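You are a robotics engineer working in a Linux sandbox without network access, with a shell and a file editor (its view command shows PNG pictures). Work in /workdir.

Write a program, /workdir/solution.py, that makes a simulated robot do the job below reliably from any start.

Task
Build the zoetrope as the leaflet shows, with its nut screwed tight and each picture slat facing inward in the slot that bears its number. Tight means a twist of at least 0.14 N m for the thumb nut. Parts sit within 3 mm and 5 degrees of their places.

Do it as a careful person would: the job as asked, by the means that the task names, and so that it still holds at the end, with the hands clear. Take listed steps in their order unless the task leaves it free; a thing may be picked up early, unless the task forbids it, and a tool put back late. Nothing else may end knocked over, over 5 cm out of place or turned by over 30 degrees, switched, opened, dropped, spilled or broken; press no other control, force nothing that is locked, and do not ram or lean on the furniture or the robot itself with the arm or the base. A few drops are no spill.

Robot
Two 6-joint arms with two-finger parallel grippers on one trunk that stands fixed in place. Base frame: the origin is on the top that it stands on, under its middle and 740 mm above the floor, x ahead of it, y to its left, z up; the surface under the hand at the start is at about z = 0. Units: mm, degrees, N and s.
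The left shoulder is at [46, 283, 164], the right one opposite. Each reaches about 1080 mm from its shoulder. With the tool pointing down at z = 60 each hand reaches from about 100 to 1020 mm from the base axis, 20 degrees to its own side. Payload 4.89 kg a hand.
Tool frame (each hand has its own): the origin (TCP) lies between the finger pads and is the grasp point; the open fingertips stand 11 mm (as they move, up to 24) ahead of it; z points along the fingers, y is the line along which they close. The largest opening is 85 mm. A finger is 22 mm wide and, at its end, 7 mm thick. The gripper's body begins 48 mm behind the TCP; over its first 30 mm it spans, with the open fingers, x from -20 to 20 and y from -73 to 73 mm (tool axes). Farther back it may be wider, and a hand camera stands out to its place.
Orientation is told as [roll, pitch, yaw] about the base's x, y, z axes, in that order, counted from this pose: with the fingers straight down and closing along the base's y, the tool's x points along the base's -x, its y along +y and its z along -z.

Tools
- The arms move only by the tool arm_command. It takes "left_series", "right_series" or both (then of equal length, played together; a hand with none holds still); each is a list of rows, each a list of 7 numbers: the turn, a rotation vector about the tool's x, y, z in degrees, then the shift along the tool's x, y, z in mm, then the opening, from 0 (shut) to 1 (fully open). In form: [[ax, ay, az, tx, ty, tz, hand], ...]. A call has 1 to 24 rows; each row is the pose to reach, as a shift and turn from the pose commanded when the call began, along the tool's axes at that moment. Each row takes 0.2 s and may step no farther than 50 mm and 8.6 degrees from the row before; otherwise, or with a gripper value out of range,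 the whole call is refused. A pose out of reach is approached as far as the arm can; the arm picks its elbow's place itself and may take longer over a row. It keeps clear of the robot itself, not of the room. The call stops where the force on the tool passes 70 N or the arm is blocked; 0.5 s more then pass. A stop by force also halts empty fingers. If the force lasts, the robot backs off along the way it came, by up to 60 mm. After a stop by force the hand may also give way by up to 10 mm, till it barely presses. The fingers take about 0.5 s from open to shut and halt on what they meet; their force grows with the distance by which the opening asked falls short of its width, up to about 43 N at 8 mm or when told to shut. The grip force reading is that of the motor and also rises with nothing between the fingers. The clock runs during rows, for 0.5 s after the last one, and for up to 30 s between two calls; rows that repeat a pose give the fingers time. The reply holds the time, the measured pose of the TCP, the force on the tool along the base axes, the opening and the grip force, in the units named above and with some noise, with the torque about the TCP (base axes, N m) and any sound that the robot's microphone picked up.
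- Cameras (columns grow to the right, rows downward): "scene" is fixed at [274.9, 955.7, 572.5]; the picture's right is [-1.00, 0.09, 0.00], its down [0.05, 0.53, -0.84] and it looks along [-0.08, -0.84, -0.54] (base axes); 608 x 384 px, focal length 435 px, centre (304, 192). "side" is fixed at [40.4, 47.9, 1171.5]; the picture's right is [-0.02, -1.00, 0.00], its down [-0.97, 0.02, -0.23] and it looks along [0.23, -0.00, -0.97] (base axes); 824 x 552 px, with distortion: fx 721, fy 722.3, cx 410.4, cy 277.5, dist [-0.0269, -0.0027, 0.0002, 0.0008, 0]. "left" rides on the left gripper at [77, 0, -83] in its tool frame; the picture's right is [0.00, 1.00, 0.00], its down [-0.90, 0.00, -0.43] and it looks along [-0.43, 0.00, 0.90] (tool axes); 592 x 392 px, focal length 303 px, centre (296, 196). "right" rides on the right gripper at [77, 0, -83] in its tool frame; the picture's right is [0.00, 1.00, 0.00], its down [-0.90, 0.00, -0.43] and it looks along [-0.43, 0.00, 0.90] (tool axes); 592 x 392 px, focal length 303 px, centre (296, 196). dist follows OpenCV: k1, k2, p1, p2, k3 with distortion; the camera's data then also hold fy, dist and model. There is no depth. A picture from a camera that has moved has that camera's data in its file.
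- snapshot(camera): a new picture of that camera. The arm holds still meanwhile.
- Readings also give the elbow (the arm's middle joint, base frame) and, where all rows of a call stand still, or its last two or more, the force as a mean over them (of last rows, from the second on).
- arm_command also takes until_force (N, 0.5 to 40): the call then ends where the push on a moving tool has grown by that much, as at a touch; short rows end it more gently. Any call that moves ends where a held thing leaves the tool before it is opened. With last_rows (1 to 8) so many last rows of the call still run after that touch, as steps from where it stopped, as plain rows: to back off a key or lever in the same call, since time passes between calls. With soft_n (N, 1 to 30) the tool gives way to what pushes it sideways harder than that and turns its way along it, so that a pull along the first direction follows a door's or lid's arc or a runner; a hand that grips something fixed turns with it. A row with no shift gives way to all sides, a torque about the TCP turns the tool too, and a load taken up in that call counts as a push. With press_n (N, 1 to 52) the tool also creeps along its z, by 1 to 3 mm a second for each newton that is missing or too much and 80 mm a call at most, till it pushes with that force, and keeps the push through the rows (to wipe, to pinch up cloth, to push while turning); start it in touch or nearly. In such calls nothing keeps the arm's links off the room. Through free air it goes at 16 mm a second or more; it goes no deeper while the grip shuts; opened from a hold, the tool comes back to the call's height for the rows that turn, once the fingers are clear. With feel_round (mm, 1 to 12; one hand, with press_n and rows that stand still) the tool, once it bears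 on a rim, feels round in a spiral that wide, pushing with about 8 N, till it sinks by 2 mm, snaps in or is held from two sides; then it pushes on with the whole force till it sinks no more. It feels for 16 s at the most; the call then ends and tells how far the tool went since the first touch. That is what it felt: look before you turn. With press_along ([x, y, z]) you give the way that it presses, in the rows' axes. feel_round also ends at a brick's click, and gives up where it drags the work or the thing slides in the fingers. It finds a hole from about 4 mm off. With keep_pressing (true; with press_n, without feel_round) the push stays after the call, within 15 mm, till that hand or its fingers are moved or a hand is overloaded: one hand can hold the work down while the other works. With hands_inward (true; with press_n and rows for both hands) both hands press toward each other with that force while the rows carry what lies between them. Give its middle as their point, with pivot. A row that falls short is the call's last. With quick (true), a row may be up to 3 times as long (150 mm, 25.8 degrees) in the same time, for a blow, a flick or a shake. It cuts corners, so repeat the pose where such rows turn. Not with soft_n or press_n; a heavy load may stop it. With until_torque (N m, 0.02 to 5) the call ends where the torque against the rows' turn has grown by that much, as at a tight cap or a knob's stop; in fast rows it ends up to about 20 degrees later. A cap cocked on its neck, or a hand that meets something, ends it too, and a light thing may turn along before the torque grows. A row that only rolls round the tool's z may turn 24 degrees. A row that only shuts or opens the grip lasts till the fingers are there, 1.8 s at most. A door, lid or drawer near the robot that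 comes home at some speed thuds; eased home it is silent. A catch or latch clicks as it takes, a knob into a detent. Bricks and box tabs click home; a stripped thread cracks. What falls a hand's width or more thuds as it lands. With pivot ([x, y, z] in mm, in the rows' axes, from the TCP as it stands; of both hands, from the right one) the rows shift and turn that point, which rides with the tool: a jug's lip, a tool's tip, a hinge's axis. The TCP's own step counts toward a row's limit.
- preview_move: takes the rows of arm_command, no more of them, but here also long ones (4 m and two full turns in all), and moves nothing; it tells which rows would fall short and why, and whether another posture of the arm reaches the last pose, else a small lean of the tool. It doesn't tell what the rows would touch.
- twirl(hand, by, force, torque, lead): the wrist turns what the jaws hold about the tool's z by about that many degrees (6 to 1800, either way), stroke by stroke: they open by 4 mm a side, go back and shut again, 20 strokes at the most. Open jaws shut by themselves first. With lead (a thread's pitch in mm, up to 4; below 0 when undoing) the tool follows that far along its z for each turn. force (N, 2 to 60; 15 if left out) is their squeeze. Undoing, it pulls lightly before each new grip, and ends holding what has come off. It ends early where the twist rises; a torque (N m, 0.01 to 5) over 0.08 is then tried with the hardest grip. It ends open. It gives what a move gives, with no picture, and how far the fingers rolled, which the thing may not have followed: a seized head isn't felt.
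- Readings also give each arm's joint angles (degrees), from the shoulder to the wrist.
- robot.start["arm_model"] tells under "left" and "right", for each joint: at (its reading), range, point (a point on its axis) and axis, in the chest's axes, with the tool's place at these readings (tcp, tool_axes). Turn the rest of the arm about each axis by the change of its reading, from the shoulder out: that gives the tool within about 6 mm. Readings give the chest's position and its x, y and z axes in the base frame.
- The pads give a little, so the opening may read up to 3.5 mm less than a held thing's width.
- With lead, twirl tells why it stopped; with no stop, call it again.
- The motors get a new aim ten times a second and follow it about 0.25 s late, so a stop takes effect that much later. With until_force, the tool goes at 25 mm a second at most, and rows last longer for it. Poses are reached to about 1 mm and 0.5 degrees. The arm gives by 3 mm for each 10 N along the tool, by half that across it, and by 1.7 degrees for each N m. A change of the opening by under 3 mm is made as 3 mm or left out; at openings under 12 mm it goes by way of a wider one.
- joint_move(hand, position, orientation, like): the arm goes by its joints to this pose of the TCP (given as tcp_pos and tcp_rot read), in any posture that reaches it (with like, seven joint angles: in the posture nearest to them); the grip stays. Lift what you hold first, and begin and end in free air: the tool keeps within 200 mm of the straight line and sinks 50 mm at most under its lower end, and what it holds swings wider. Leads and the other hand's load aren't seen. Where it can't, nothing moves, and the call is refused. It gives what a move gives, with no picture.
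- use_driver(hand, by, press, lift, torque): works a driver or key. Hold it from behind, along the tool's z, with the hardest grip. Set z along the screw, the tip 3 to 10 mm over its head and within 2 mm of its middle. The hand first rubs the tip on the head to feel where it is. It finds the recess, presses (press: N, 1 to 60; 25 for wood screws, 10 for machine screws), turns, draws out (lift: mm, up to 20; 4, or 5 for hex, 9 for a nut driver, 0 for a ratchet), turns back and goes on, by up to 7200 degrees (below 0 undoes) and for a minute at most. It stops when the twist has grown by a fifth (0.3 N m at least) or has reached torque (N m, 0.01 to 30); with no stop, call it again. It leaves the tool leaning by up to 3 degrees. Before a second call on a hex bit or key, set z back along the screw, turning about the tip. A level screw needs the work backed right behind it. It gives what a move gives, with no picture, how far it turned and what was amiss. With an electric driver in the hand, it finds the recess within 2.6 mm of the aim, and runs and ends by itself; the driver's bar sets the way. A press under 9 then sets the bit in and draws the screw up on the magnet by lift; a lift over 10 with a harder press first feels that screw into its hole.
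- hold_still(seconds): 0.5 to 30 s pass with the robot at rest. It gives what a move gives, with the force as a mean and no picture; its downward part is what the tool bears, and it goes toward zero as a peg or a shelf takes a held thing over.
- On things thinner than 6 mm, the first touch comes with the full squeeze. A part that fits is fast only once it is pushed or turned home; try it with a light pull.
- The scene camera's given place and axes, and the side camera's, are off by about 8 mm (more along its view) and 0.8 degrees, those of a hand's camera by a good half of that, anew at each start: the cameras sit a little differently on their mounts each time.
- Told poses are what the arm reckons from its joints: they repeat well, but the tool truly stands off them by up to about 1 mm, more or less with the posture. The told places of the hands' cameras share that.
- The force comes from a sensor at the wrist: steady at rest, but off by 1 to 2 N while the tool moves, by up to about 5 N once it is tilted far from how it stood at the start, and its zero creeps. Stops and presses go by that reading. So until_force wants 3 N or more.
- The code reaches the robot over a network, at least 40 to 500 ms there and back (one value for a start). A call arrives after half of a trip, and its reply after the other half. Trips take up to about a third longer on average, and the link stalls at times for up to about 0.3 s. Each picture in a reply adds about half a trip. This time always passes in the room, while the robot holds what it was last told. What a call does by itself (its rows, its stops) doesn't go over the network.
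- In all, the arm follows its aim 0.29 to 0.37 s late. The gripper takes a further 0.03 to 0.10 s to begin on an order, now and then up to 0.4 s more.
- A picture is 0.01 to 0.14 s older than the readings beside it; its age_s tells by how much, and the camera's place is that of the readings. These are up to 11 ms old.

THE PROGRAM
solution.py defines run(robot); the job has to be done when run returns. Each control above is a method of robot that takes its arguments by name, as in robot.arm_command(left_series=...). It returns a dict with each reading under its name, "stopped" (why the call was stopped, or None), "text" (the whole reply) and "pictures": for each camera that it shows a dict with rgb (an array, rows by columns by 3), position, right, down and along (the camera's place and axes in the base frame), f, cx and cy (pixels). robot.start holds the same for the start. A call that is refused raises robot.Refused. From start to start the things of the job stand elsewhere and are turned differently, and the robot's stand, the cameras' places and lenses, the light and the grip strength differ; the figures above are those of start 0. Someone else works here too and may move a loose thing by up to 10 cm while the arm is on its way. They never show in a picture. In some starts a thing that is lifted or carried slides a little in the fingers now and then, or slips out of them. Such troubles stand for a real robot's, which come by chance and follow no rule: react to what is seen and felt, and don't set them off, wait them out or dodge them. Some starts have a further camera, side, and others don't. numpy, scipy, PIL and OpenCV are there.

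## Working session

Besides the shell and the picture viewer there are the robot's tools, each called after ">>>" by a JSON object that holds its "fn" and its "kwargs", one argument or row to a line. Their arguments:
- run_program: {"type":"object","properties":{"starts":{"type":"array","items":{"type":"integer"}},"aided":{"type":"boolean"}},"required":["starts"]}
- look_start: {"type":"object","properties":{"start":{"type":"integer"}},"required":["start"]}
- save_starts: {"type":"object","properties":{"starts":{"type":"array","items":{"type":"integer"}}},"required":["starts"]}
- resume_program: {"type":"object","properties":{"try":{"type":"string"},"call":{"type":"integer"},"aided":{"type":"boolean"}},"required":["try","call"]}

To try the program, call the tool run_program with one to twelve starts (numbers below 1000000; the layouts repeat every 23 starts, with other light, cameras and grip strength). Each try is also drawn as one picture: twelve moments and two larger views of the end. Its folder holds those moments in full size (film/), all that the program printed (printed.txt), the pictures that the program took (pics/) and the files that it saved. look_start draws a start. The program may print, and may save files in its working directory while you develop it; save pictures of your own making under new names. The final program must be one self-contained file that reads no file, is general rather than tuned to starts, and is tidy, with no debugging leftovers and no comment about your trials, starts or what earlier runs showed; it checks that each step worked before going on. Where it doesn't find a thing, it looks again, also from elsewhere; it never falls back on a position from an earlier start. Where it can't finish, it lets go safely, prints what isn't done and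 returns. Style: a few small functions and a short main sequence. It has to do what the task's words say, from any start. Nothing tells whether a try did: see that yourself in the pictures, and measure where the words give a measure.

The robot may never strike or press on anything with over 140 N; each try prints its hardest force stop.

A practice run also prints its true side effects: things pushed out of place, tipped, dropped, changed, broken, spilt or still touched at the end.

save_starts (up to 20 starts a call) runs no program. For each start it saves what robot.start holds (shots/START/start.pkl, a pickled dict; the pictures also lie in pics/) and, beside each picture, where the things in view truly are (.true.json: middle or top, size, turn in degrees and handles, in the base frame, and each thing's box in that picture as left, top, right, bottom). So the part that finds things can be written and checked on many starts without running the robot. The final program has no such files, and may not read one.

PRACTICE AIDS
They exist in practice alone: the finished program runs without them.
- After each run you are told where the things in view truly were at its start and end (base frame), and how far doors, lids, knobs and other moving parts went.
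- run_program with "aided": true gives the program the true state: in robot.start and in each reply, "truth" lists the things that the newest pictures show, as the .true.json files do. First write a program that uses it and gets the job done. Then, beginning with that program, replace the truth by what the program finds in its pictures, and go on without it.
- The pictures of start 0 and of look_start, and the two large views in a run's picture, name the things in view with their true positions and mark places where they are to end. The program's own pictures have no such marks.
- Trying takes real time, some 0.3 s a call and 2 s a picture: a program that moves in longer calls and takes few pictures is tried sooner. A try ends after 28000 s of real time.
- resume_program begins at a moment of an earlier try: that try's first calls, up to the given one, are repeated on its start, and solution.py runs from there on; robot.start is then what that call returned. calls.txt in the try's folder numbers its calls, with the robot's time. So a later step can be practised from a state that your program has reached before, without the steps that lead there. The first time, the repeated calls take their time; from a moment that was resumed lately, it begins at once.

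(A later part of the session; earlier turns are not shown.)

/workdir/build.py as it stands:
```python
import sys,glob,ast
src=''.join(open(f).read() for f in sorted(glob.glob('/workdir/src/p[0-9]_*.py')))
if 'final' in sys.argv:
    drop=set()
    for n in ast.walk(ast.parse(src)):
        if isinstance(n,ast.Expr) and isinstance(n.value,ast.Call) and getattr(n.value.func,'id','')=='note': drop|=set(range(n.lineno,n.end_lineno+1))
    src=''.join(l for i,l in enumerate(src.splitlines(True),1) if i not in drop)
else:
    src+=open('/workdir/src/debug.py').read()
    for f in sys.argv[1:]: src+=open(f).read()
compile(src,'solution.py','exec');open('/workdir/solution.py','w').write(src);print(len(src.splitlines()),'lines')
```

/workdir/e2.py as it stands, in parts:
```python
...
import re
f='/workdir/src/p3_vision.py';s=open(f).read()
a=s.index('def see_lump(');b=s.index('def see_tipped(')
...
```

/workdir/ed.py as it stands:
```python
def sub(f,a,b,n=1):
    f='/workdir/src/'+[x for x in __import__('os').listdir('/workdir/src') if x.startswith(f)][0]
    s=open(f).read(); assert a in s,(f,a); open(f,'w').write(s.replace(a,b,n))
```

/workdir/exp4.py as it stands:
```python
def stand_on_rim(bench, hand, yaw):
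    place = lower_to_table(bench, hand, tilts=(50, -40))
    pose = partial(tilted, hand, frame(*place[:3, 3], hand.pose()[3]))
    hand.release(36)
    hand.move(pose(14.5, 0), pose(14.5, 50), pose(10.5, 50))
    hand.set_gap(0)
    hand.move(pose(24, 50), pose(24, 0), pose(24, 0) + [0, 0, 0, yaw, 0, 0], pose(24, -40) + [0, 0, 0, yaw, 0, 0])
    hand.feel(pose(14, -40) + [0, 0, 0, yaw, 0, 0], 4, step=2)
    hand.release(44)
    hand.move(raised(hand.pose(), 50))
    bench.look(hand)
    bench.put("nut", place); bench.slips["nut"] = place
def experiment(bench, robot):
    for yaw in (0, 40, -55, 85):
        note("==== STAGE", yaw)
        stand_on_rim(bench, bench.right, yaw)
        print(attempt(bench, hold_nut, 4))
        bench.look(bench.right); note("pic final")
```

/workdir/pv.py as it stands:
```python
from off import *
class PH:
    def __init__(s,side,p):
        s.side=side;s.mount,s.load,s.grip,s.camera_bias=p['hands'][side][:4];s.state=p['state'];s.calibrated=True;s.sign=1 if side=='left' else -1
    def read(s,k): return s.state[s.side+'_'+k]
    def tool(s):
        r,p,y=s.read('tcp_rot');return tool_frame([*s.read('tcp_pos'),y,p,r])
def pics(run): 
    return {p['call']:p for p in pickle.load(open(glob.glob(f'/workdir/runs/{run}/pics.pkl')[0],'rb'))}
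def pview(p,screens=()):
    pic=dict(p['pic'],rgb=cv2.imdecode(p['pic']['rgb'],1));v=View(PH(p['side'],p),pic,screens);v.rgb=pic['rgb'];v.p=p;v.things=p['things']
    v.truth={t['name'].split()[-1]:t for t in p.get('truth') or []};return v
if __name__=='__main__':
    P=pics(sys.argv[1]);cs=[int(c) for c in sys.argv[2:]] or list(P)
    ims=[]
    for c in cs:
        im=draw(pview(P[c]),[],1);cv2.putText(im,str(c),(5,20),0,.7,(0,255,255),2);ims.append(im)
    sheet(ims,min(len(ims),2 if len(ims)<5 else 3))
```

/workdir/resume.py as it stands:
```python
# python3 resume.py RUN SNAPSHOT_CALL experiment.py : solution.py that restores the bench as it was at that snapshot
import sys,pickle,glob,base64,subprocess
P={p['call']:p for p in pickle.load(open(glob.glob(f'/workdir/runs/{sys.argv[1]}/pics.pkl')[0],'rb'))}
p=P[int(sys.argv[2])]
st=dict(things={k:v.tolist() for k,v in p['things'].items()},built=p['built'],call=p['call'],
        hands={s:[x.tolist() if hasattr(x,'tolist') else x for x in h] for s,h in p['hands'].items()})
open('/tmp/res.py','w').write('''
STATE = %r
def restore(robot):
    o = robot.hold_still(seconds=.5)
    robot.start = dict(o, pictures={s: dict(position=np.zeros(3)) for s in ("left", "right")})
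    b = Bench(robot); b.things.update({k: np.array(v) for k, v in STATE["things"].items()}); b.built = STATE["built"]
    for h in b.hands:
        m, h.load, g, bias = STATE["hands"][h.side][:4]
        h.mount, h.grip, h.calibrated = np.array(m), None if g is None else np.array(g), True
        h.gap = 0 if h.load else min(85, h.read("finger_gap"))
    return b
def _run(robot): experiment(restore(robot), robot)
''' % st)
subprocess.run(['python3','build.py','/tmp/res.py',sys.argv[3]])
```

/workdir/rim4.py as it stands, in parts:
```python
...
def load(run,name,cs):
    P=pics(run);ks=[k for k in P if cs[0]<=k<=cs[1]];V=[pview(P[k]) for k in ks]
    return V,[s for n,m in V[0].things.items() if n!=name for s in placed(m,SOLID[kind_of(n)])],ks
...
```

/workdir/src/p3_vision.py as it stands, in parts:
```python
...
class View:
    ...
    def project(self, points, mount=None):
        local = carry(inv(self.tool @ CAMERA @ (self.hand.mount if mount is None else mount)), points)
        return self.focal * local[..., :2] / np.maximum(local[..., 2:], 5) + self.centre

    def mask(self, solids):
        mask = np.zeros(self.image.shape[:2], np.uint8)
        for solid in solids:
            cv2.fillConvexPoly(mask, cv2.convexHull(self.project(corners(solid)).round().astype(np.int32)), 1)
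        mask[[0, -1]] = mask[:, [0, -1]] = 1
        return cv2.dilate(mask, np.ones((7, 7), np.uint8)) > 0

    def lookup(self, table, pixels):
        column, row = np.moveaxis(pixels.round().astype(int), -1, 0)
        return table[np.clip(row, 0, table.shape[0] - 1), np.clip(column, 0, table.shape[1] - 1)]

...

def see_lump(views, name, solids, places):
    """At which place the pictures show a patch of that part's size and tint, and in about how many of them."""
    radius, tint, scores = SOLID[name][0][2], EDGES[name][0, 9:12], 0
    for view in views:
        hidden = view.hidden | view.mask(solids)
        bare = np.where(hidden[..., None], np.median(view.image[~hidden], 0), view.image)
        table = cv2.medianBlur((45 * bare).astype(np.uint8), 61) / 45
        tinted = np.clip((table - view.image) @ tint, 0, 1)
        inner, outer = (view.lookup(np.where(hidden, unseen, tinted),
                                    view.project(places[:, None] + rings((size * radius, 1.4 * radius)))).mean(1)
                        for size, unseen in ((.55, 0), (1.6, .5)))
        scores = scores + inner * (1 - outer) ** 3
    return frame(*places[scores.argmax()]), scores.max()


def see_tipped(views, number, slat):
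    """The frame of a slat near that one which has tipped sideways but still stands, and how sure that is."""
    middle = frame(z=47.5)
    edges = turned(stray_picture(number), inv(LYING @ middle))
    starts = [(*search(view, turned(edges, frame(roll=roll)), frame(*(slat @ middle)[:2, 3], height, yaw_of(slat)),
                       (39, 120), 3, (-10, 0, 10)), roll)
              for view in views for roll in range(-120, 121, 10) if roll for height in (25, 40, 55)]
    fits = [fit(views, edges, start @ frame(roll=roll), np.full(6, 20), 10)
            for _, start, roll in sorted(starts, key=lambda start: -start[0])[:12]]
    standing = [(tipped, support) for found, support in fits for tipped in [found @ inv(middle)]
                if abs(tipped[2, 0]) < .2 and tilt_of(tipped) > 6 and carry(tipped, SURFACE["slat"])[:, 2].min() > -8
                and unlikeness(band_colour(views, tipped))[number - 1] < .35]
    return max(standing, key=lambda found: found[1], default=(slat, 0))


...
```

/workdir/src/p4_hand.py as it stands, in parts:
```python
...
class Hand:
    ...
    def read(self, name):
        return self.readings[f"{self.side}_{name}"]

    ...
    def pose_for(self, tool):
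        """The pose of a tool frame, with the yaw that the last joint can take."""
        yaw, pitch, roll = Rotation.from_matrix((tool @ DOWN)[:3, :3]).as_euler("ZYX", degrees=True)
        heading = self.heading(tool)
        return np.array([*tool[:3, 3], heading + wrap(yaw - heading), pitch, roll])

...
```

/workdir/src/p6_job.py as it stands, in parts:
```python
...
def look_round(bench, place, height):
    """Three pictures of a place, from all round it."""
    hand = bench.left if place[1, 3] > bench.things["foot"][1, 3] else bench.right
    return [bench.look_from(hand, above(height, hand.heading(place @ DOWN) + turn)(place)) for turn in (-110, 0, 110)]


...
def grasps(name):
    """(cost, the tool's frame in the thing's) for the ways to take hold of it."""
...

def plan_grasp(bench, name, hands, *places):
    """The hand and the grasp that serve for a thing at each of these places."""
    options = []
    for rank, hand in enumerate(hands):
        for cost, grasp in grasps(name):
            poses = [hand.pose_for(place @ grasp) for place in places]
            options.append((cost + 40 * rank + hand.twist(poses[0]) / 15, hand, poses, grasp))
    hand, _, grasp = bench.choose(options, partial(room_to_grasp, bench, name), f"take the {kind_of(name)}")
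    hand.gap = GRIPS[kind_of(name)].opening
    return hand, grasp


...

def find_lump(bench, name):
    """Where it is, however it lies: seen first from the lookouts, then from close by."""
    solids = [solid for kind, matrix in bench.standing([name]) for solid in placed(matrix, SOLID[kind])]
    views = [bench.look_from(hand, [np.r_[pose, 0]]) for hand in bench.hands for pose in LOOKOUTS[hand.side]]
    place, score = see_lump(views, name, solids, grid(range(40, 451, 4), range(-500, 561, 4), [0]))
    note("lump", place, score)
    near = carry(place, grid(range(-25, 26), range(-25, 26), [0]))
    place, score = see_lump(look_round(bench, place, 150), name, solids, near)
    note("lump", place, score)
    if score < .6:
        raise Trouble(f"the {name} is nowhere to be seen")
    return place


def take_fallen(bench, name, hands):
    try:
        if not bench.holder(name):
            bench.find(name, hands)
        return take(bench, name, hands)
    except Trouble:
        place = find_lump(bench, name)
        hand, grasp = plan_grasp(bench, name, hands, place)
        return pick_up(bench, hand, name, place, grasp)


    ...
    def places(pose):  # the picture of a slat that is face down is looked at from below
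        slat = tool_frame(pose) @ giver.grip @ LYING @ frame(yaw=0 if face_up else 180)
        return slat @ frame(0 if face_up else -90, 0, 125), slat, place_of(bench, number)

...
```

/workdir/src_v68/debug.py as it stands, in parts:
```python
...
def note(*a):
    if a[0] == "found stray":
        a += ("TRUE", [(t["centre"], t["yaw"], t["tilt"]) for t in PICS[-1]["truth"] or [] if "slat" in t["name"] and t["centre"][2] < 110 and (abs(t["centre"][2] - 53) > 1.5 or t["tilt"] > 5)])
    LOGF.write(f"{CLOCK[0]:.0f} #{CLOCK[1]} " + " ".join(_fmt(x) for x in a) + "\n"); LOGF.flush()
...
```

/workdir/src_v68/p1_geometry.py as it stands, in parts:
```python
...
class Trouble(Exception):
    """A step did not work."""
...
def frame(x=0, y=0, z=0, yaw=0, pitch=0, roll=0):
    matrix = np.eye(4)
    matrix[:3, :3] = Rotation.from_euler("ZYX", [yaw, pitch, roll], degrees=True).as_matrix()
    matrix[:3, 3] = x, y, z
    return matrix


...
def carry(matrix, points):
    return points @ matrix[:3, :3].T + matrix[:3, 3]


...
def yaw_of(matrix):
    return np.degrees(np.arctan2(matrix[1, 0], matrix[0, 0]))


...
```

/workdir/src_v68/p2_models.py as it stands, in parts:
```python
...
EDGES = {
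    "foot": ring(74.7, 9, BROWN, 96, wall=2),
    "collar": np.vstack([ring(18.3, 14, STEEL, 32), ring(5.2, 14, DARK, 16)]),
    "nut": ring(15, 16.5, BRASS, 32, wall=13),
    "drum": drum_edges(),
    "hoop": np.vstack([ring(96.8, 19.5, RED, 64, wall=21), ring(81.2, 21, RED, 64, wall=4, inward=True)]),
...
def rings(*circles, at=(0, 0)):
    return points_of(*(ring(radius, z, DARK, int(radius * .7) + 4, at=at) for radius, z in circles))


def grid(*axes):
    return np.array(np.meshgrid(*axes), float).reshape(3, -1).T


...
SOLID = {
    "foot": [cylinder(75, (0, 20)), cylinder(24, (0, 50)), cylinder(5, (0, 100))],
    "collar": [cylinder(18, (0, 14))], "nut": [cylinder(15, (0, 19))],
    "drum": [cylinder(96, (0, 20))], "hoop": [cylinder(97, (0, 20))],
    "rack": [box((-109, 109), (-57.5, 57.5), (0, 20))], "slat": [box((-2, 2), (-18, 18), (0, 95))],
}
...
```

>>> {"fn": "resume_program", "kwargs": {
  "try": "068_start276",
  "call": 155
}}

```text
start 276: the program ran to its end; ended at 995 s after 782 calls; force stops 0; side effects: none; picture: runs/072_start276/film.png
truly, at the start (base frame, mm): zoetrope foot middle [294.0, 30.0, 50.0], turned -105.0 degrees; steel collar middle [145.0, 112.0, 7.0], turned -75.0 degrees; slotted drum middle [313.0, 429.0, 13.0], turned -96.0 degrees; picture slat middle [265.0, -96.0, 53.0], turned -90.0 degrees; picture slat middle [170.0, 216.0, 53.0], turned -90.0 degrees; picture slat middle [360.0, 216.0, 53.0], turned -90.0 degrees; picture slat middle [170.0, -96.0, 53.0], turned -90.0 degrees; picture slat middle [265.0, 216.0, 53.0], turned -90.0 degrees; picture slat middle [360.0, -96.0, 53.0], turned -90.0 degrees; picture slat middle [170.0, 280.0, 53.0], turned -90.0 degrees; picture slat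 middle [265.0, -160.0, 53.0], turned -90.0 degrees; picture slat middle [360.0, -160.0, 53.0], turned -90.0 degrees; picture slat middle [265.0, 280.0, 53.0], turned -90.0 degrees; picture slat middle [170.0, -160.0, 53.0], turned -90.0 degrees; picture slat middle [360.0, 280.0, 53.0], turned -90.0 degrees; red hoop middle [286.0, -341.0, 10.0], turned -62.0 degrees
truly, at the end (base frame, mm): zoetrope foot middle [294.0, 30.0, 50.0], turned -105.0 degrees; steel collar middle [295.0, 30.0, 57.0], turned -75.0 degrees; slotted drum middle [313.0, 429.0, 13.0], turned -96.0 degrees; picture slat middle [265.0, -96.0, 53.0], turned -90.0 degrees; picture slat middle [170.0, 216.0, 53.0], turned -90.0 degrees; picture slat middle [360.0, 216.0, 53.0], turned -90.0 degrees; picture slat middle [170.0, -96.0, 53.0], turned -90.0 degrees; picture slat middle [265.0, 216.0, 53.0], turned -90.0 degrees; picture slat middle [360.0, -96.0, 53.0], turned -90.0 degrees; picture slat middle [170.0, 280.0, 53.0], turned -90.0 degrees; picture slat middle [265.0, -160.0, 53.0], turned -90.0 degrees; picture slat middle [360.0, -160.0, 53.0], turned -90.0 degrees; picture slat middle [265.0, 280.0, 53.0], turned -90.0 degrees; picture slat middle [360.0, 280.0, 53.0], turned -90.0 degrees; red hoop middle [286.0, -341.0, 10.0], turned -62.0 degrees; thumb nut middle [521.0, -489.0, 15.0], turned -45.0 degrees
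None
the nut is nowhere to be seen
Traceback (most recent call last):
  File "solution.py", line 1692, in run
    try: _run(Spy(robot))
         ~~~~^^^^^^^^^^^^
  File "solution.py", line 1709, in _run
    def _run(robot): experiment(restore(robot), robot)
                     ~~~~~~~~~~^^^^^^^^^^^^^^^^^^^^^^^
  File "solution.py", line 1725, in experiment
    stand_on_rim(bench, bench.right, yaw)
    ~~~~~~~~~~~~^^^^^^^^^^^^^^^^^^^^^^^^^
  File "solution.py", line 1711, in stand_on_rim
    place = lower_to_table(bench, hand, tilts=(50, -40))
  File "solution.py", line 1063, in lower_to_table
    yaw = yaw_of(hand.tool() @ hand.grip) - hand.pose()[3]
                 ~~~~~~~~~~~~^~~~~~~~~~~
ValueError: matmul: Input operand 1 does not have enough dimensions (has 0, gufunc core with signature (n?,k),(k,m?)->(n?,m?) requires 1)
```

```bash
cd /workdir; grep -v "head pan\|get a view\|before closing\|pic closed\|pic lifted\|preview\|unreach" runs/072_start276/log.txt | grep -v "spot nut .* 0\.[0-6]" | cut -c1-130
```

```text
148 #1 ==== STAGE 0
148 #5 chose put it down right [440.0 -430.1 24.8 -90.0 0.00 0.00] cost 37.3 room 12.8
170 #10 feel right [0.50 0.14 0.60 -0.00 -0.30 -0.20] [0.40 0.60 0.20] None
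182 #15 feel right [0.00 -0.35 0.33 -0.10 -0.20 0.20] [-0.60 0.40 1.70] None
306 #135 lump <[416.0 -432.0 0.00 0.00 0.00 0.00]> 1.84
328 #152 lump <[415.0 -432.0 0.00 0.00 0.00 0.00]> 2.96
328 #154 chose take the nut right [415.0 -432.0 24.5 -30.0 0.00 0.00] cost 0.47 room 50.8
337 #159 feel right [-0.10 -0.20 -0.10 0.00 0.10 -0.50] [-0.50 0.40 0.90] None
339 #160 closed nut 19.1 28.1 [-0.50 0.60 1.10]
340 #165 chose put it down right [420.0 -295.8 21.4 -0.00 0.00 38.0] cost 18.4 room 15.1
349 #169 feel right [0.68 -0.71 6.60 -0.20 -0.00 -0.20] [0.40 0.00 2.20] stopped in row 3 (right hand): the force on the tool chan
353 #174 chose take the nut right [420.0 -280.8 24.5 -0.00 0.00 0.00] cost 0.13 room 19.2
357 #180 measure nut right <[420.6 -309.1 0.00 0.00 0.00 0.00]> support 0.53 moved 28.4
360 #185 measure nut right <[420.6 -309.0 0.00 0.00 0.00 0.00]> support 0.66 moved 0.17
360 #187 chose take the nut right [420.6 -309.0 24.5 -0.00 0.00 0.00] cost 0.17 room 32.7
362 #192 measure nut right <[420.5 -308.8 0.00 0.00 0.00 0.00]> support 0.62 moved 0.17
367 #196 feel right [-0.30 -0.57 0.00 -0.00 -0.30 0.10] [-0.50 0.50 0.50] None
369 #197 closed nut 29.9 28.5 [-0.60 -0.10 0.10]
370 #202 pic final
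370 #202 ==== STAGE 40
370 #206 chose put it down right [440.0 -430.1 24.5 -90.0 0.00 0.00] cost 37.3 room 12.8
390 #210 feel right [0.00 -0.63 0.10 -0.10 -0.10 0.00] [0.10 0.00 1.10] None
402 #215 feel right [-0.52 -0.15 0.63 -0.10 -0.20 0.10] [0.20 2.60 0.40] None
525 #335 lump <[448.0 -424.0 0.00 0.00 0.00 0.00]> 1.94
547 #352 lump <[451.0 -426.0 0.00 0.00 0.00 0.00]> 2.93
547 #354 chose take the nut right [451.0 -426.0 24.5 -15.0 0.00 0.00] cost 0.32 room 54.6
556 #359 feel right [0.00 0.00 -0.30 -0.20 -0.30 0.20] [-0.40 0.40 -0.10] None
558 #360 closed nut 0.00 17.6 [-0.30 0.50 0.00]
559 #363 TROUBLE Trouble('the fingers missed the nut') [0 0]
562 #364 feel right [0.20 -0.10 0.70 0.00 0.00 0.00] [0.20 0.40 -0.60] None
679 #480 lump <[408.0 348.0 0.00 0.00 0.00 0.00]> 0.21
702 #499 lump <[398.0 339.0 0.00 0.00 0.00 0.00]> 0.07
702 #501 TROUBLE Trouble('the nut is nowhere to be seen') [0 0]
706 #502 feel left [0.20 -0.30 -0.10 0.00 0.00 0.00] [0.00 0.60 -0.30] None
825 #620 lump <[400.0 284.0 0.00 0.00 0.00 0.00]> 0.23
848 #639 lump <[412.0 287.0 0.00 0.00 0.00 0.00]> 0.09
848 #641 TROUBLE Trouble('the nut is nowhere to be seen') [0 0]
852 #642 feel left [-0.30 0.20 0.10 -0.10 0.00 0.00] [-0.50 -0.10 0.40] None
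971 #760 lump <[396.0 284.0 0.00 0.00 0.00 0.00]> 0.22
994 #779 lump <[419.0 292.0 0.00 0.00 0.00 0.00]> 0.08
994 #781 TROUBLE Trouble('the nut is nowhere to be seen') [0 0]
994 #782 pic final
994 #782 ==== STAGE -55
994 #782 END cpu 40.4
```

```bash
cd /workdir; export OMP_NUM_THREADS=1; python3 -c "
from pv import *
P=pics('072_start276');print([ (k,P[k]['side']) for k in P if 330<k<385])"; python3 pv.py 072_start276 217 341 347 352 362 363 2>&1 | tail -1
```

```text
[(335, 'right'), (342, 'right'), (347, 'right'), (352, 'right'), (362, 'left'), (363, 'right'), (370, 'right'), (377, 'left')]
KeyError: 217
```

```bash
cd /workdir; export OMP_NUM_THREADS=1; python3 pv.py 072_start276 342 347 352 363 370 152
```

```text
(no output)
```

View /workdir/v/a.png

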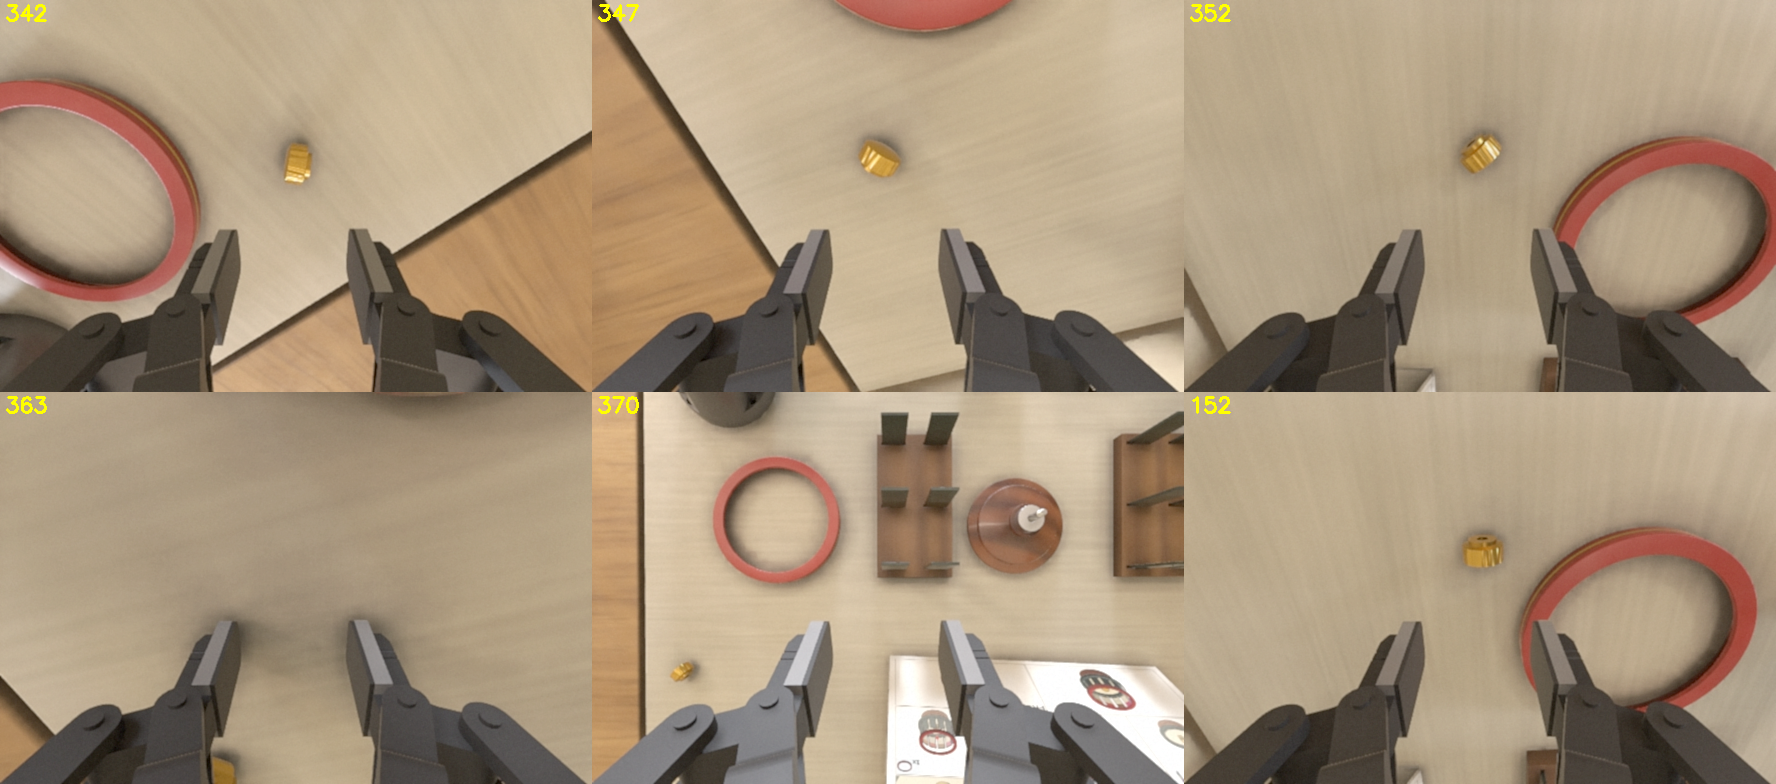

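```bash
cd /workdir; export OMP_NUM_THREADS=1; cat > e3.py <<'EOF'
from ed import sub
f='/workdir/src/p3_vision.py';s=open(f).read()
a=s.index('def see_lump(');b=s.index('def see_tipped(')
s=s[:a]+'''def tinted(view, tint, hidden):
    """For each pixel, how far it differs from the table round it in that tint."""
    bare = np.where(hidden[..., None], np.median(view.image[~hidden], 0), view.image)
    return np.clip((cv2.medianBlur((45 * bare).astype(np.uint8), 61) / 45 - view.image) @ tint, 0, 1)


def see_on_rim(views, name, solids, places, yaws):
    """The best place for the collar or the nut on its rim, its axis along x, and about how many pictures show it."""
    radius, scores = SOLID[name][0][2], np.zeros((len(yaws), len(places)))
    inside = radius * grid([-.25, .25], [-.7, 0, .7], [1.4])
    outside = radius * np.vstack([grid([-1.1, 1.1], [-.6, 0, .6], [1.4]), grid([0], [-1.6, 1.6], [1.4])])
    for view in views:
        hidden = view.hidden | view.mask(solids)
        image = tinted(view, EDGES[name][0, 9:12], hidden)
        for k, yaw in enumerate(yaws):
            inner, outer = (view.project(places[:, None] + carry(frame(yaw=yaw), part)) for part in (inside, outside))
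            clear = 1 - view.lookup(np.where(hidden, .5, image), outer).mean(1)
            scores[k] += view.lookup(image * ~hidden, inner).mean(1) * clear ** 3
    k, best = np.unravel_index(scores.argmax(), scores.shape)
    return frame(*places[best], yaws[k]), scores.max()


'''+s[b:]
open(f,'w').write(s)
sub('p6','''def find_lump(bench, name):
    """Where it is, however it lies: seen first from the lookouts, then from close by."""''','''def find_on_rim(bench, name):
    """Its frame if it stands on its rim: seen first from the lookouts, then from close by."""''')
sub('p6','see_lump(views, name, solids, grid(range(40, 451, 4), range(-500, 561, 4), [0]))','see_on_rim(views, name, solids, grid(range(40, 451, 4), range(-500, 561, 4), [0]), (0, 60, 120))')
sub('p6','see_lump(look_round(bench, place, 150), name, solids, near)','see_on_rim(look_round(bench, place, 150), name, solids, near, range(0, 180, 5))')
sub('p6','''        place = find_lump(bench, name)
        hand, grasp = plan_grasp(bench, name, hands, place)
''','''        place = find_on_rim(bench, name)
        square = [(cost + 30 * abs(grasp[0, 1]), grasp) for cost, grasp in grasps(name)
                  if abs(grasp[0, 1] * grasp[1, 1]) < .01]  # from any other grasp it would roll away
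        hand, grasp = plan_grasp(bench, name, hands, place, ways=square)
''')
sub('p6','''def plan_grasp(bench, name, hands, *places):''','''def plan_grasp(bench, name, hands, *places, ways=None):''')
sub('p6','''        for cost, grasp in grasps(name):
            poses = [hand.pose_for(place @ grasp) for place in places]''','''        for cost, grasp in ways or grasps(name):
            poses = [hand.pose_for(place @ grasp) for place in places]''')
EOF
python3 e3.py; python3 build.py; cat > rim6.py <<'EOF'
from rim4 import *
import time
far=grid(range(40, 451, 4), range(-500, 561, 4), [0])
def near(x,y): return grid(range(x-25,x+26),range(y-25,y+26),[0])
for run,name,cs,pl in [('070_start285','collar',(70,120),far),('070_start285','collar',(121,139),near(109,60)),('068_start285','collar',(120,131),near(109,60)),('071_start276','nut',(87,136),far),('072_start276','nut',(136,152),near(415,-432)),('072_start276','nut',(336,352),near(450,-425))]:
    V,S,ks=load(run,name,cs);t=time.time();f,s=see_on_rim(V,name,S,pl,(0,60,120) if pl is far else range(0,180,5));print(name,len(ks),f[:2,3],round(yaw_of(f)),round(s,2),round(time.time()-t,1))
EOF
python3 rim6.py
```

```text
1706 lines
collar 8 [108.  60.] 60 2.48 0.6
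collar 3 [106.  60.] 45 1.45 0.3
collar 3 [101.  61.] 15 1.46 0.3
nut 8 [ 428. -424.] 60 1.39 0.6
nut 3 [ 410. -430.] 70 2.85 0.2
nut 3 [ 447. -431.] 115 2.9 0.3
```

```bash
cd /workdir; export OMP_NUM_THREADS=1; cat > rim7.py <<'EOF'
from rim4 import *
for run,name,cs,c,true in [('070_start285','collar',(121,139),(104,64),(109,60,48)),('072_start276','nut',(136,152),(416,-432),(415,-432,90)),('072_start276','nut',(336,352),(448,-424),(451,-426,130))]:
  V,S,ks=load(run,name,cs);r=SOLID[name][0][2]
  for zk in (1,1.4,1.7):
   for pw in (1,2):
    pts=grid(range(c[0]-30,c[0]+31),range(c[1]-30,c[1]+31),[zk*r])
    w=np.mean([v.lookup(tinted(v,EDGES[name][0,9:12],h)*~h,v.project(pts)) for v in V for h in [v.hidden|v.mask(S)]],0)
    w=np.maximum(w-.3,0)**pw
    m=np.average(pts[:,:2],0,w);C=np.cov(pts[:,:2].T,aweights=w);e,u=np.linalg.eigh(C)
    print(name,zk,pw,m.round(1),round(np.degrees(np.arctan2(u[1,0],u[0,0]))%180),np.sqrt(e).round(1),true,round(w.sum()))
EOF
python3 rim7.py
```

```text
collar 1 1 [100.8  64. ] 37 [3.5 6.5] (109, 60, 48) 109
collar 1 2 [100.4  64.4] 35 [2.7 5.8] (109, 60, 48) 43
collar 1.4 1 [103.   64.3] 35 [3.7 6.3] (109, 60, 48) 117
collar 1.4 2 [103.1  65. ] 33 [3.3 5.8] (109, 60, 48) 48
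collar 1.7 1 [104.8  64.1] 35 [4.2 5.9] (109, 60, 48) 115
collar 1.7 2 [105.4  64.6] 34 [4.1 5.4] (109, 60, 48) 45
nut 1 1 [ 412.8 -431.5] 91 [5.7 7.8] (415, -432, 90) 361
nut 1 2 [ 413.4 -431.7] 92 [5.5 7.3] (415, -432, 90) 225
nut 1.4 1 [ 412.7 -431.1] 91 [5.5 7.4] (415, -432, 90) 330
nut 1.4 2 [ 413.2 -431. ] 89 [5.3 6.7] (415, -432, 90) 204
nut 1.7 1 [ 412.6 -431. ] 94 [5.2 7. ] (415, -432, 90) 285
nut 1.7 2 [ 413.2 -430.9] 93 [4.8 6.2] (415, -432, 90) 169
nut 1 1 [ 447.8 -428.6] 133 [5.4 8.2] (451, -426, 130) 353
nut 1 2 [ 448.2 -428.2] 134 [5.1 7.8] (451, -426, 130) 217
nut 1.4 1 [ 447.7 -428.4] 133 [5.4 7.6] (451, -426, 130) 325
nut 1.4 2 [ 448.3 -428. ] 135 [5.2 7.1] (451, -426, 130) 199
nut 1.7 1 [ 447.6 -428.2] 131 [5.1 7.2] (451, -426, 130) 282
nut 1.7 2 [ 448.2 -427.8] 133 [4.9 6.3] (451, -426, 130) 165
```

```bash
cd /workdir; export OMP_NUM_THREADS=1; cat > e4.py <<'EOF'
from ed import sub
f='/workdir/src/p3_vision.py';s=open(f).read()
a=s.index('def tinted(');b=s.index('def see_tipped(')
s=s[:a]+'''def tint_at(view, name, solids, points, unseen=0):
    """From 0 to 1: how far the picture differs from the bare table at the points, in the tint of that part."""
    hidden = view.hidden | view.mask(solids)
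    bare = np.where(hidden[..., None], np.median(view.image[~hidden], 0), view.image)
    tinted = (cv2.medianBlur((45 * bare).astype(np.uint8), 61) / 45 - view.image) @ EDGES[name][0, 9:12]
    return view.lookup(np.where(hidden, unseen, np.clip(tinted, 0, 1)), view.project(points))


def see_patch(views, name, solids):
    """Where on the table the pictures best show a patch of that part's tint and size."""
    places = grid(range(40, 451, 4), range(-500, 561, 4), [0])
    inner, outer = (places[:, None] + rings((radius, 23)) for radius in (9, 27))
    scores = sum(tint_at(view, name, solids, inner).mean(1) * (1 - tint_at(view, name, solids, outer, .5).mean(1)) ** 3
                 for view in views)
    return frame(*places[scores.argmax()])


def see_on_rim(views, name, solids, place):
    """The frame of the collar or the nut on its rim near that place, with x along its axis; or None."""
    points = carry(place, grid(range(-30, 31), range(-30, 31), [23]))
    weights = np.maximum(np.mean([tint_at(view, name, solids, points) for view in views], 0) - .3, 0)
    if weights.sum() > 40:
        x, y = np.linalg.eigh(np.cov(points[:, :2].T, aweights=weights))[1][:, 0]
        return frame(*np.average(points[:, :2], 0, weights), 0, np.degrees(np.arctan2(y, x)))


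'''+s[b:]
open(f,'w').write(s)
f='/workdir/src/p6_job.py';s=open(f).read()
a=s.index('    place, score = see_on_rim(views');b=s.index('def take_fallen(')
s=s[:a]+'''    patch = see_patch(views, name, solids)
    place = see_on_rim(look_round(bench, patch, 150), name, solids, patch)
    note("lump", patch, place)
    if place is None:
        raise Trouble(f"the {name} is nowhere to be seen")
    return place


'''+s[b:]
open(f,'w').write(s)
EOF
python3 e4.py; python3 build.py; cat > rim6.py <<'EOF'
from rim4 import *
for run,name,cs in [('070_start285','collar',(70,120)),('068_start285','collar',(137,197)),('071_start276','nut',(87,136)),('072_start276','nut',(286,335))]:
    V,S,ks=load(run,name,cs);print(see_patch(V,name,S)[:2,3])
EOF
python3 rim6.py; sed -i 's/for yaw in (0, 40, -55, 85)/for yaw in (40, -55, 85)/' exp4.py; python3 resume.py 068_start276 155 exp4.py
```

```text
1708 lines
[100.  64.]
[100.  64.]
[ 432. -428.]
[ 444. -428.]
1738 lines
```

>>> {"fn": "resume_program", "kwargs": {
  "try": "068_start276",
  "call": 155
}}

```text
start 276: the program ran to its end; ended at 853 s after 651 calls; force stops 0; side effects: none; picture: runs/073_start276/film.png
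truly, at the start (base frame, mm): zoetrope foot middle [294.0, 30.0, 50.0], turned -105.0 degrees; steel collar middle [145.0, 112.0, 7.0], turned -75.0 degrees; slotted drum middle [313.0, 429.0, 13.0], turned -96.0 degrees; picture slat middle [265.0, -96.0, 53.0], turned -90.0 degrees; picture slat middle [170.0, 216.0, 53.0], turned -90.0 degrees; picture slat middle [360.0, 216.0, 53.0], turned -90.0 degrees; picture slat middle [170.0, -96.0, 53.0], turned -90.0 degrees; picture slat middle [265.0, 216.0, 53.0], turned -90.0 degrees; picture slat middle [360.0, -96.0, 53.0], turned -90.0 degrees; picture slat middle [170.0, 280.0, 53.0], turned -90.0 degrees; picture slat middle [265.0, -160.0, 53.0], turned -90.0 degrees; picture slat middle [360.0, -160.0, 53.0], turned -90.0 degrees; picture slat middle [265.0, 280.0, 53.0], turned -90.0 degrees; picture slat middle [170.0, -160.0, 53.0], turned -90.0 degrees; picture slat middle [360.0, 280.0, 53.0], turned -90.0 degrees; red hoop middle [286.0, -341.0, 10.0], turned -62.0 degrees
truly, at the end (base frame, mm): zoetrope foot middle [294.0, 30.0, 50.0], turned -105.0 degrees; steel collar middle [295.0, 30.0, 57.0], turned -75.0 degrees; slotted drum middle [313.0, 429.0, 13.0], turned -96.0 degrees; picture slat middle [265.0, -96.0, 53.0], turned -90.0 degrees; picture slat middle [170.0, 216.0, 53.0], turned -90.0 degrees; picture slat middle [360.0, 216.0, 53.0], turned -90.0 degrees; picture slat middle [170.0, -96.0, 53.0], turned -90.0 degrees; picture slat middle [265.0, 216.0, 53.0], turned -90.0 degrees; picture slat middle [360.0, -96.0, 53.0], turned -90.0 degrees; picture slat middle [170.0, 280.0, 53.0], turned -90.0 degrees; picture slat middle [265.0, -160.0, 53.0], turned -90.0 degrees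; picture slat middle [360.0, -160.0, 53.0], turned -90.0 degrees; picture slat middle [265.0, 280.0, 53.0], turned -90.0 degrees; picture slat middle [170.0, -160.0, 53.0], turned -90.0 degrees; picture slat middle [360.0, 280.0, 53.0], turned -90.0 degrees; red hoop middle [286.0, -341.0, 10.0], turned -62.0 degrees
None
there is no way to get a view
Traceback (most recent call last):
  File "solution.py", line 1703, in run
    try: _run(Spy(robot))
         ~~~~^^^^^^^^^^^^
  File "solution.py", line 1720, in _run
    def _run(robot): experiment(restore(robot), robot)
                     ~~~~~~~~~~^^^^^^^^^^^^^^^^^^^^^^^
  File "solution.py", line 1736, in experiment
    stand_on_rim(bench, bench.right, yaw)
    ~~~~~~~~~~~~^^^^^^^^^^^^^^^^^^^^^^^^^
  File "solution.py", line 1722, in stand_on_rim
    place = lower_to_table(bench, hand, tilts=(50, -40))
  File "solution.py", line 1074, in lower_to_table
    yaw = yaw_of(hand.tool() @ hand.grip) - hand.pose()[3]
                 ~~~~~~~~~~~~^~~~~~~~~~~
ValueError: matmul: Input operand 1 does not have enough dimensions (has 0, gufunc core with signature (n?,k),(k,m?)->(n?,m?) requires 1)
```

```bash
cd /workdir; grep -v "head pan\|get a view\|before closing\|pic closed\|pic lifted\|preview\|unreach\|feel" runs/073_start276/log.txt | grep -v "spot nut .* 0\.[0-6]" | cut -c1-130
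```

```text
148 #1 ==== STAGE 40
148 #5 chose put it down right [440.0 -430.1 24.8 -90.0 0.00 0.00] cost 37.3 room 12.8
192 #26 chose take the nut right [424.0 -452.4 24.5 -30.0 0.00 0.00] cost 0.31 room 55.2
198 #32 measure nut right <[421.9 -448.2 0.00 0.00 0.00 0.00]> support 0.47 moved 4.67
205 #38 closed nut 31.3 28.5 [0.10 0.30 0.50]
207 #43 chose put it down right [427.0 -350.0 20.8 0.00 48.0 0.00] cost 23.3 room 12.5
220 #52 chose take the nut right [408.9 -350.0 24.5 -15.0 0.00 0.00] cost 0.36 room 17.9
225 #58 measure nut right <[428.5 -352.8 0.00 0.00 0.00 0.00]> support 0.56 moved 19.9
225 #60 chose take the nut right [428.5 -352.8 24.5 -15.0 0.00 0.00] cost 0.37 room 37.0
228 #65 measure nut right <[428.5 -352.9 0.00 0.00 0.00 0.00]> support 0.62 moved 0.09
234 #70 closed nut 29.9 28.6 [-0.20 0.50 0.70]
236 #75 pic final
236 #75 ==== STAGE -55
236 #79 chose put it down right [440.0 -429.8 23.8 -90.0 0.00 0.00] cost 37.3 room 12.8
416 #226 lump <[428.0 -424.0 0.00 0.00 0.00 0.00]> <[427.2 -422.7 0.00 -144.8 0.00 0.00]>
416 #228 chose take the nut right [427.2 -422.7 24.5 35.2 0.00 0.00] cost 3.73 room 29.5
425 #234 closed nut 0.00 23.7 [0.00 0.20 0.10]
427 #237 TROUBLE Trouble('the fingers missed the nut') [0 0]
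569 #371 lump <[380.0 -272.0 0.00 0.00 0.00 0.00]> None
569 #373 TROUBLE Trouble('the nut is nowhere to be seen') [0 0]
713 #507 lump <[372.0 -268.0 0.00 0.00 0.00 0.00]> None
713 #509 TROUBLE Trouble('the nut is nowhere to be seen') [0 0]
850 #651 pic final
850 #651 ==== STAGE 85
850 #651 END cpu 38.6
```

```bash
cd /workdir; export OMP_NUM_THREADS=1; grep -n "#2[23][0-9] " runs/073_start276/log.txt | cut -c1-200; python3 -c "
from pv import *
P=pics('073_start276');print([ (k,P[k]['side']) for k in P if 195<k<250])"
```

```text
67:411 #223 chose get a view right [428.0 -424.0 150.0 89.2 0.00 0.00] cost 0 room 54.9
68:416 #226 lump <[428.0 -424.0 0.00 0.00 0.00 0.00]> <[427.2 -422.7 0.00 -144.8 0.00 0.00]>
69:416 #228 chose take the nut right [427.2 -422.7 24.5 35.2 0.00 0.00] cost 3.73 room 29.5
70:424 #233 feel right [0.70 -0.56 -0.30 0.08 -0.20 0.30] [-0.10 0.20 0.10] None
71:424 #233 before closing [427.9 -423.3 24.2 35.3 -0.20 0.30] [-0.10 0.20 0.10]
72:425 #234 closed nut 0.00 23.7 [0.00 0.20 0.10]
73:427 #237 TROUBLE Trouble('the fingers missed the nut') [0 0]
74:431 #238 feel right [0.40 -0.10 0.30 0.00 0.00 0.00] [0.00 0.50 -0.30] None
[(197, 'right'), (203, 'right'), (209, 'right'), (216, 'right'), (221, 'right'), (226, 'right'), (236, 'left'), (237, 'right'), (244, 'right')]
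```

```bash
cd /workdir; export OMP_NUM_THREADS=1; python3 pv.py 073_start276 216 221 226 237 244 236; sed -n 380,392p runs/073_start276/calls.txt; ls runs/073_start276/
```

```text
380 415.9 s arm_command
381 416.2 s snapshot
382 416.7 s preview_move
383 416.9 s preview_move
384 417.2 s preview_move
385 419.5 s arm_command
386 420.8 s arm_command
387 421.8 s arm_command
388 423.8 s arm_command
389 425.4 s arm_command
390 427.4 s arm_command
391 427.7 s snapshot
392 428.0 s snapshot
calls.txt
film
film.png
log.txt
pics
pics.pkl
printed.txt
solution.py
```

View /workdir/v/a.png

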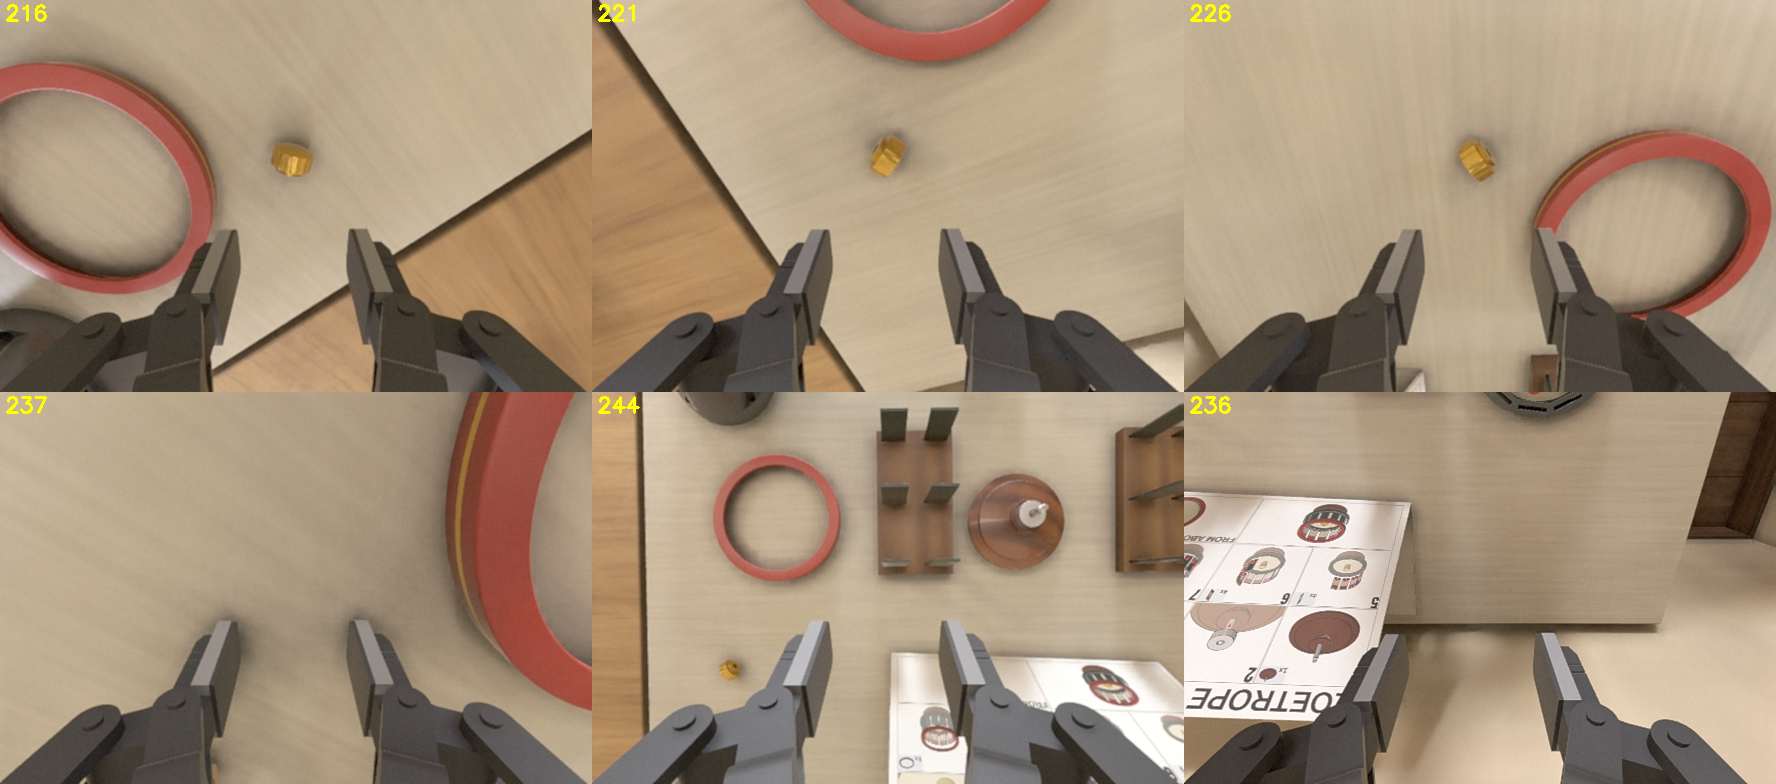

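```bash
cd /workdir; export OMP_NUM_THREADS=1; python3 - <<'EOF'
from ed import sub
sub('p3','''    places = grid(range(40, 451, 4), range(-500, 561, 4), [0])
''','''    places = grid(range(40, 601, 4), range(-500, 561, 4), [0])
    places = places[(places[:, 0] < 450) | (np.abs(places[:, 1] - 90) > 340)]  # not on the leaflet
''')
EOF
python3 resume.py 068_start276 155 exp4.py
```

```text
1739 lines
```

>>> {"fn": "resume_program", "kwargs": {
  "try": "068_start276",
  "call": 155
}}

```text
start 276: the program ran to its end; ended at 722 s after 487 calls; force stops 0; side effects: zt nut is still touched; picture: runs/074_start276/film.png
truly, at the start (base frame, mm): zoetrope foot middle [294.0, 30.0, 50.0], turned -105.0 degrees; steel collar middle [145.0, 112.0, 7.0], turned -75.0 degrees; slotted drum middle [313.0, 429.0, 13.0], turned -96.0 degrees; picture slat middle [265.0, -96.0, 53.0], turned -90.0 degrees; picture slat middle [170.0, 216.0, 53.0], turned -90.0 degrees; picture slat middle [360.0, 216.0, 53.0], turned -90.0 degrees; picture slat middle [170.0, -96.0, 53.0], turned -90.0 degrees; picture slat middle [265.0, 216.0, 53.0], turned -90.0 degrees; picture slat middle [360.0, -96.0, 53.0], turned -90.0 degrees; picture slat middle [170.0, 280.0, 53.0], turned -90.0 degrees; picture slat middle [265.0, -160.0, 53.0], turned -90.0 degrees; picture slat middle [360.0, -160.0, 53.0], turned -90.0 degrees; picture slat middle [265.0, 280.0, 53.0], turned -90.0 degrees; picture slat middle [170.0, -160.0, 53.0], turned -90.0 degrees; picture slat middle [360.0, 280.0, 53.0], turned -90.0 degrees; red hoop middle [286.0, -341.0, 10.0], turned -62.0 degrees
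truly, at the end (base frame, mm): zoetrope foot middle [294.0, 30.0, 50.0], turned -105.0 degrees; steel collar middle [295.0, 30.0, 57.0], turned -75.0 degrees; slotted drum middle [313.0, 429.0, 13.0], turned -96.0 degrees; picture slat middle [265.0, -96.0, 53.0], turned -90.0 degrees; picture slat middle [170.0, 216.0, 53.0], turned -90.0 degrees; picture slat middle [360.0, 216.0, 53.0], turned -90.0 degrees; picture slat middle [170.0, -96.0, 53.0], turned -90.0 degrees; picture slat middle [265.0, 216.0, 53.0], turned -90.0 degrees; picture slat middle [360.0, -96.0, 53.0], turned -90.0 degrees; picture slat middle [170.0, 280.0, 53.0], turned -90.0 degrees; picture slat middle [265.0, -160.0, 53.0], turned -90.0 degrees; picture slat middle [360.0, -160.0, 53.0], turned -90.0 degrees; picture slat middle [265.0, 280.0, 53.0], turned -90.0 degrees; picture slat middle [170.0, -160.0, 53.0], turned -90.0 degrees; picture slat middle [360.0, 280.0, 53.0], turned -90.0 degrees; red hoop middle [286.0, -341.0, 10.0], turned -62.0 degrees
None
None
Traceback (most recent call last):
  File "solution.py", line 1704, in run
    try: _run(Spy(robot))
         ~~~~^^^^^^^^^^^^
  File "solution.py", line 1721, in _run
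    def _run(robot): experiment(restore(robot), robot)
                     ~~~~~~~~~~^^^^^^^^^^^^^^^^^^^^^^^
  File "solution.py", line 1737, in experiment
    stand_on_rim(bench, bench.right, yaw)
    ~~~~~~~~~~~~^^^^^^^^^^^^^^^^^^^^^^^^^
  File "solution.py", line 1728, in stand_on_rim
    hand.move(pose(24, 50), pose(24, 0), pose(24, 0) + [0, 0, 0, yaw, 0, 0], pose(24, -40) + [0, 0, 0, yaw, 0, 0])
    ~~~~~~~~~^^^^^^^^^^^^^^^^^^^^^^^^^^^^^^^^^^^^^^^^^^^^^^^^^^^^^^^^^^^^^^^^^^^^^^^^^^^^^^^^^^^^^^^^^^^^^^^^^^^^^
  File "solution.py", line 581, in move
    raise Trouble(f"the {self.side} arm fell short of its aim")
<run_path>.Trouble: the right arm fell short of its aim
```

```bash
cd /workdir; grep -v "head pan\|get a view\|before closing\|pic closed\|pic lifted\|preview\|unreach\|feel" runs/074_start276/log.txt | grep -v "spot nut .* 0\.[0-6]" | cut -c1-130
```

```text
148 #1 ==== STAGE 40
148 #5 chose put it down right [440.0 -430.1 24.8 -90.0 0.00 0.00] cost 37.3 room 12.8
331 #152 lump <[448.0 -424.0 0.00 0.00 0.00 0.00]> <[449.2 -427.0 0.00 -47.5 0.00 0.00]>
331 #154 chose take the nut right [449.2 -427.0 24.5 -47.5 0.00 0.00] cost 1.83 room 54.6
343 #160 closed nut 28.7 28.8 [-0.50 0.30 0.60]
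344 #165 chose put it down right [426.6 -350.0 20.1 0.00 48.0 0.00] cost 23.3 room 12.5
358 #174 chose take the nut right [408.9 -350.0 24.5 -15.0 0.00 0.00] cost 0.36 room 17.9
363 #180 measure nut right <[430.1 -349.2 0.00 0.00 0.00 0.00]> support 0.59 moved 21.3
363 #182 chose take the nut right [430.1 -349.2 24.5 -15.0 0.00 0.00] cost 0.41 room 37.5
366 #187 measure nut right <[429.6 -349.5 0.00 0.00 0.00 0.00]> support 0.66 moved 0.56
372 #192 closed nut 29.9 28.8 [-0.30 1.20 0.80]
374 #197 pic final
374 #197 ==== STAGE -55
374 #201 chose put it down right [440.0 -430.2 24.4 -90.0 0.00 0.00] cost 37.3 room 12.8
553 #348 lump <[428.0 -424.0 0.00 0.00 0.00 0.00]> <[430.2 -427.8 0.00 -145.0 0.00 0.00]>
553 #350 chose take the nut right [430.2 -427.8 24.5 35.0 0.00 0.00] cost 3.75 room 32.9
563 #356 closed nut 29.3 28.7 [-0.30 0.40 0.40]
564 #361 chose put it down right [426.8 -350.0 20.3 0.00 48.0 0.00] cost 23.3 room 12.5
578 #370 chose take the nut right [408.9 -350.0 24.5 -15.0 0.00 0.00] cost 0.36 room 17.9
582 #376 measure nut right <[435.1 -354.7 0.00 0.00 0.00 0.00]> support 0.44 moved 26.7
585 #381 measure nut right <[434.9 -355.0 0.00 0.00 0.00 0.00]> support 0.47 moved 0.45
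585 #383 chose take the nut right [434.9 -355.0 24.5 -15.0 0.00 0.00] cost 0.36 room 42.7
587 #388 measure nut right <[434.7 -355.0 0.00 0.00 0.00 0.00]> support 0.53 moved 0.21
594 #393 closed nut 29.9 29.2 [0.00 0.30 0.70]
595 #401 chose put it down right [440.0 -430.2 24.5 -90.0 0.00 0.00] cost 37.3 room 12.8
648 #425 chose take the nut right [440.0 -429.2 24.5 -15.0 0.00 0.00] cost 0.39 room 54.9
654 #431 measure nut right <[439.3 -430.7 0.00 0.00 0.00 0.00]> support 0.62 moved 1.66
660 #436 closed nut 29.9 28.9 [0.30 0.20 0.20]
662 #441 chose put it down right [427.9 -350.0 20.5 0.00 48.0 0.00] cost 23.3 room 12.5
674 #450 chose take the nut right [408.9 -350.0 24.5 -15.0 0.00 0.00] cost 0.36 room 17.9
680 #456 measure nut right <[398.9 -343.9 0.00 0.00 0.00 0.00]> support 0.56 moved 11.6
680 #458 chose take the nut right [398.9 -343.9 24.5 -0.00 0.00 0.00] cost 0.59 room 13.3
682 #463 measure nut right <[401.0 -344.3 0.00 0.00 0.00 0.00]> support 0.41 moved 2.12
690 #469 closed nut 29.9 28.6 [0.00 0.20 0.50]
691 #474 pic final
691 #474 ==== STAGE 85
691 #478 chose put it down right [440.0 -430.0 24.7 -90.0 0.00 0.00] cost 37.3 room 12.8
722 #487 END cpu 60.6
```

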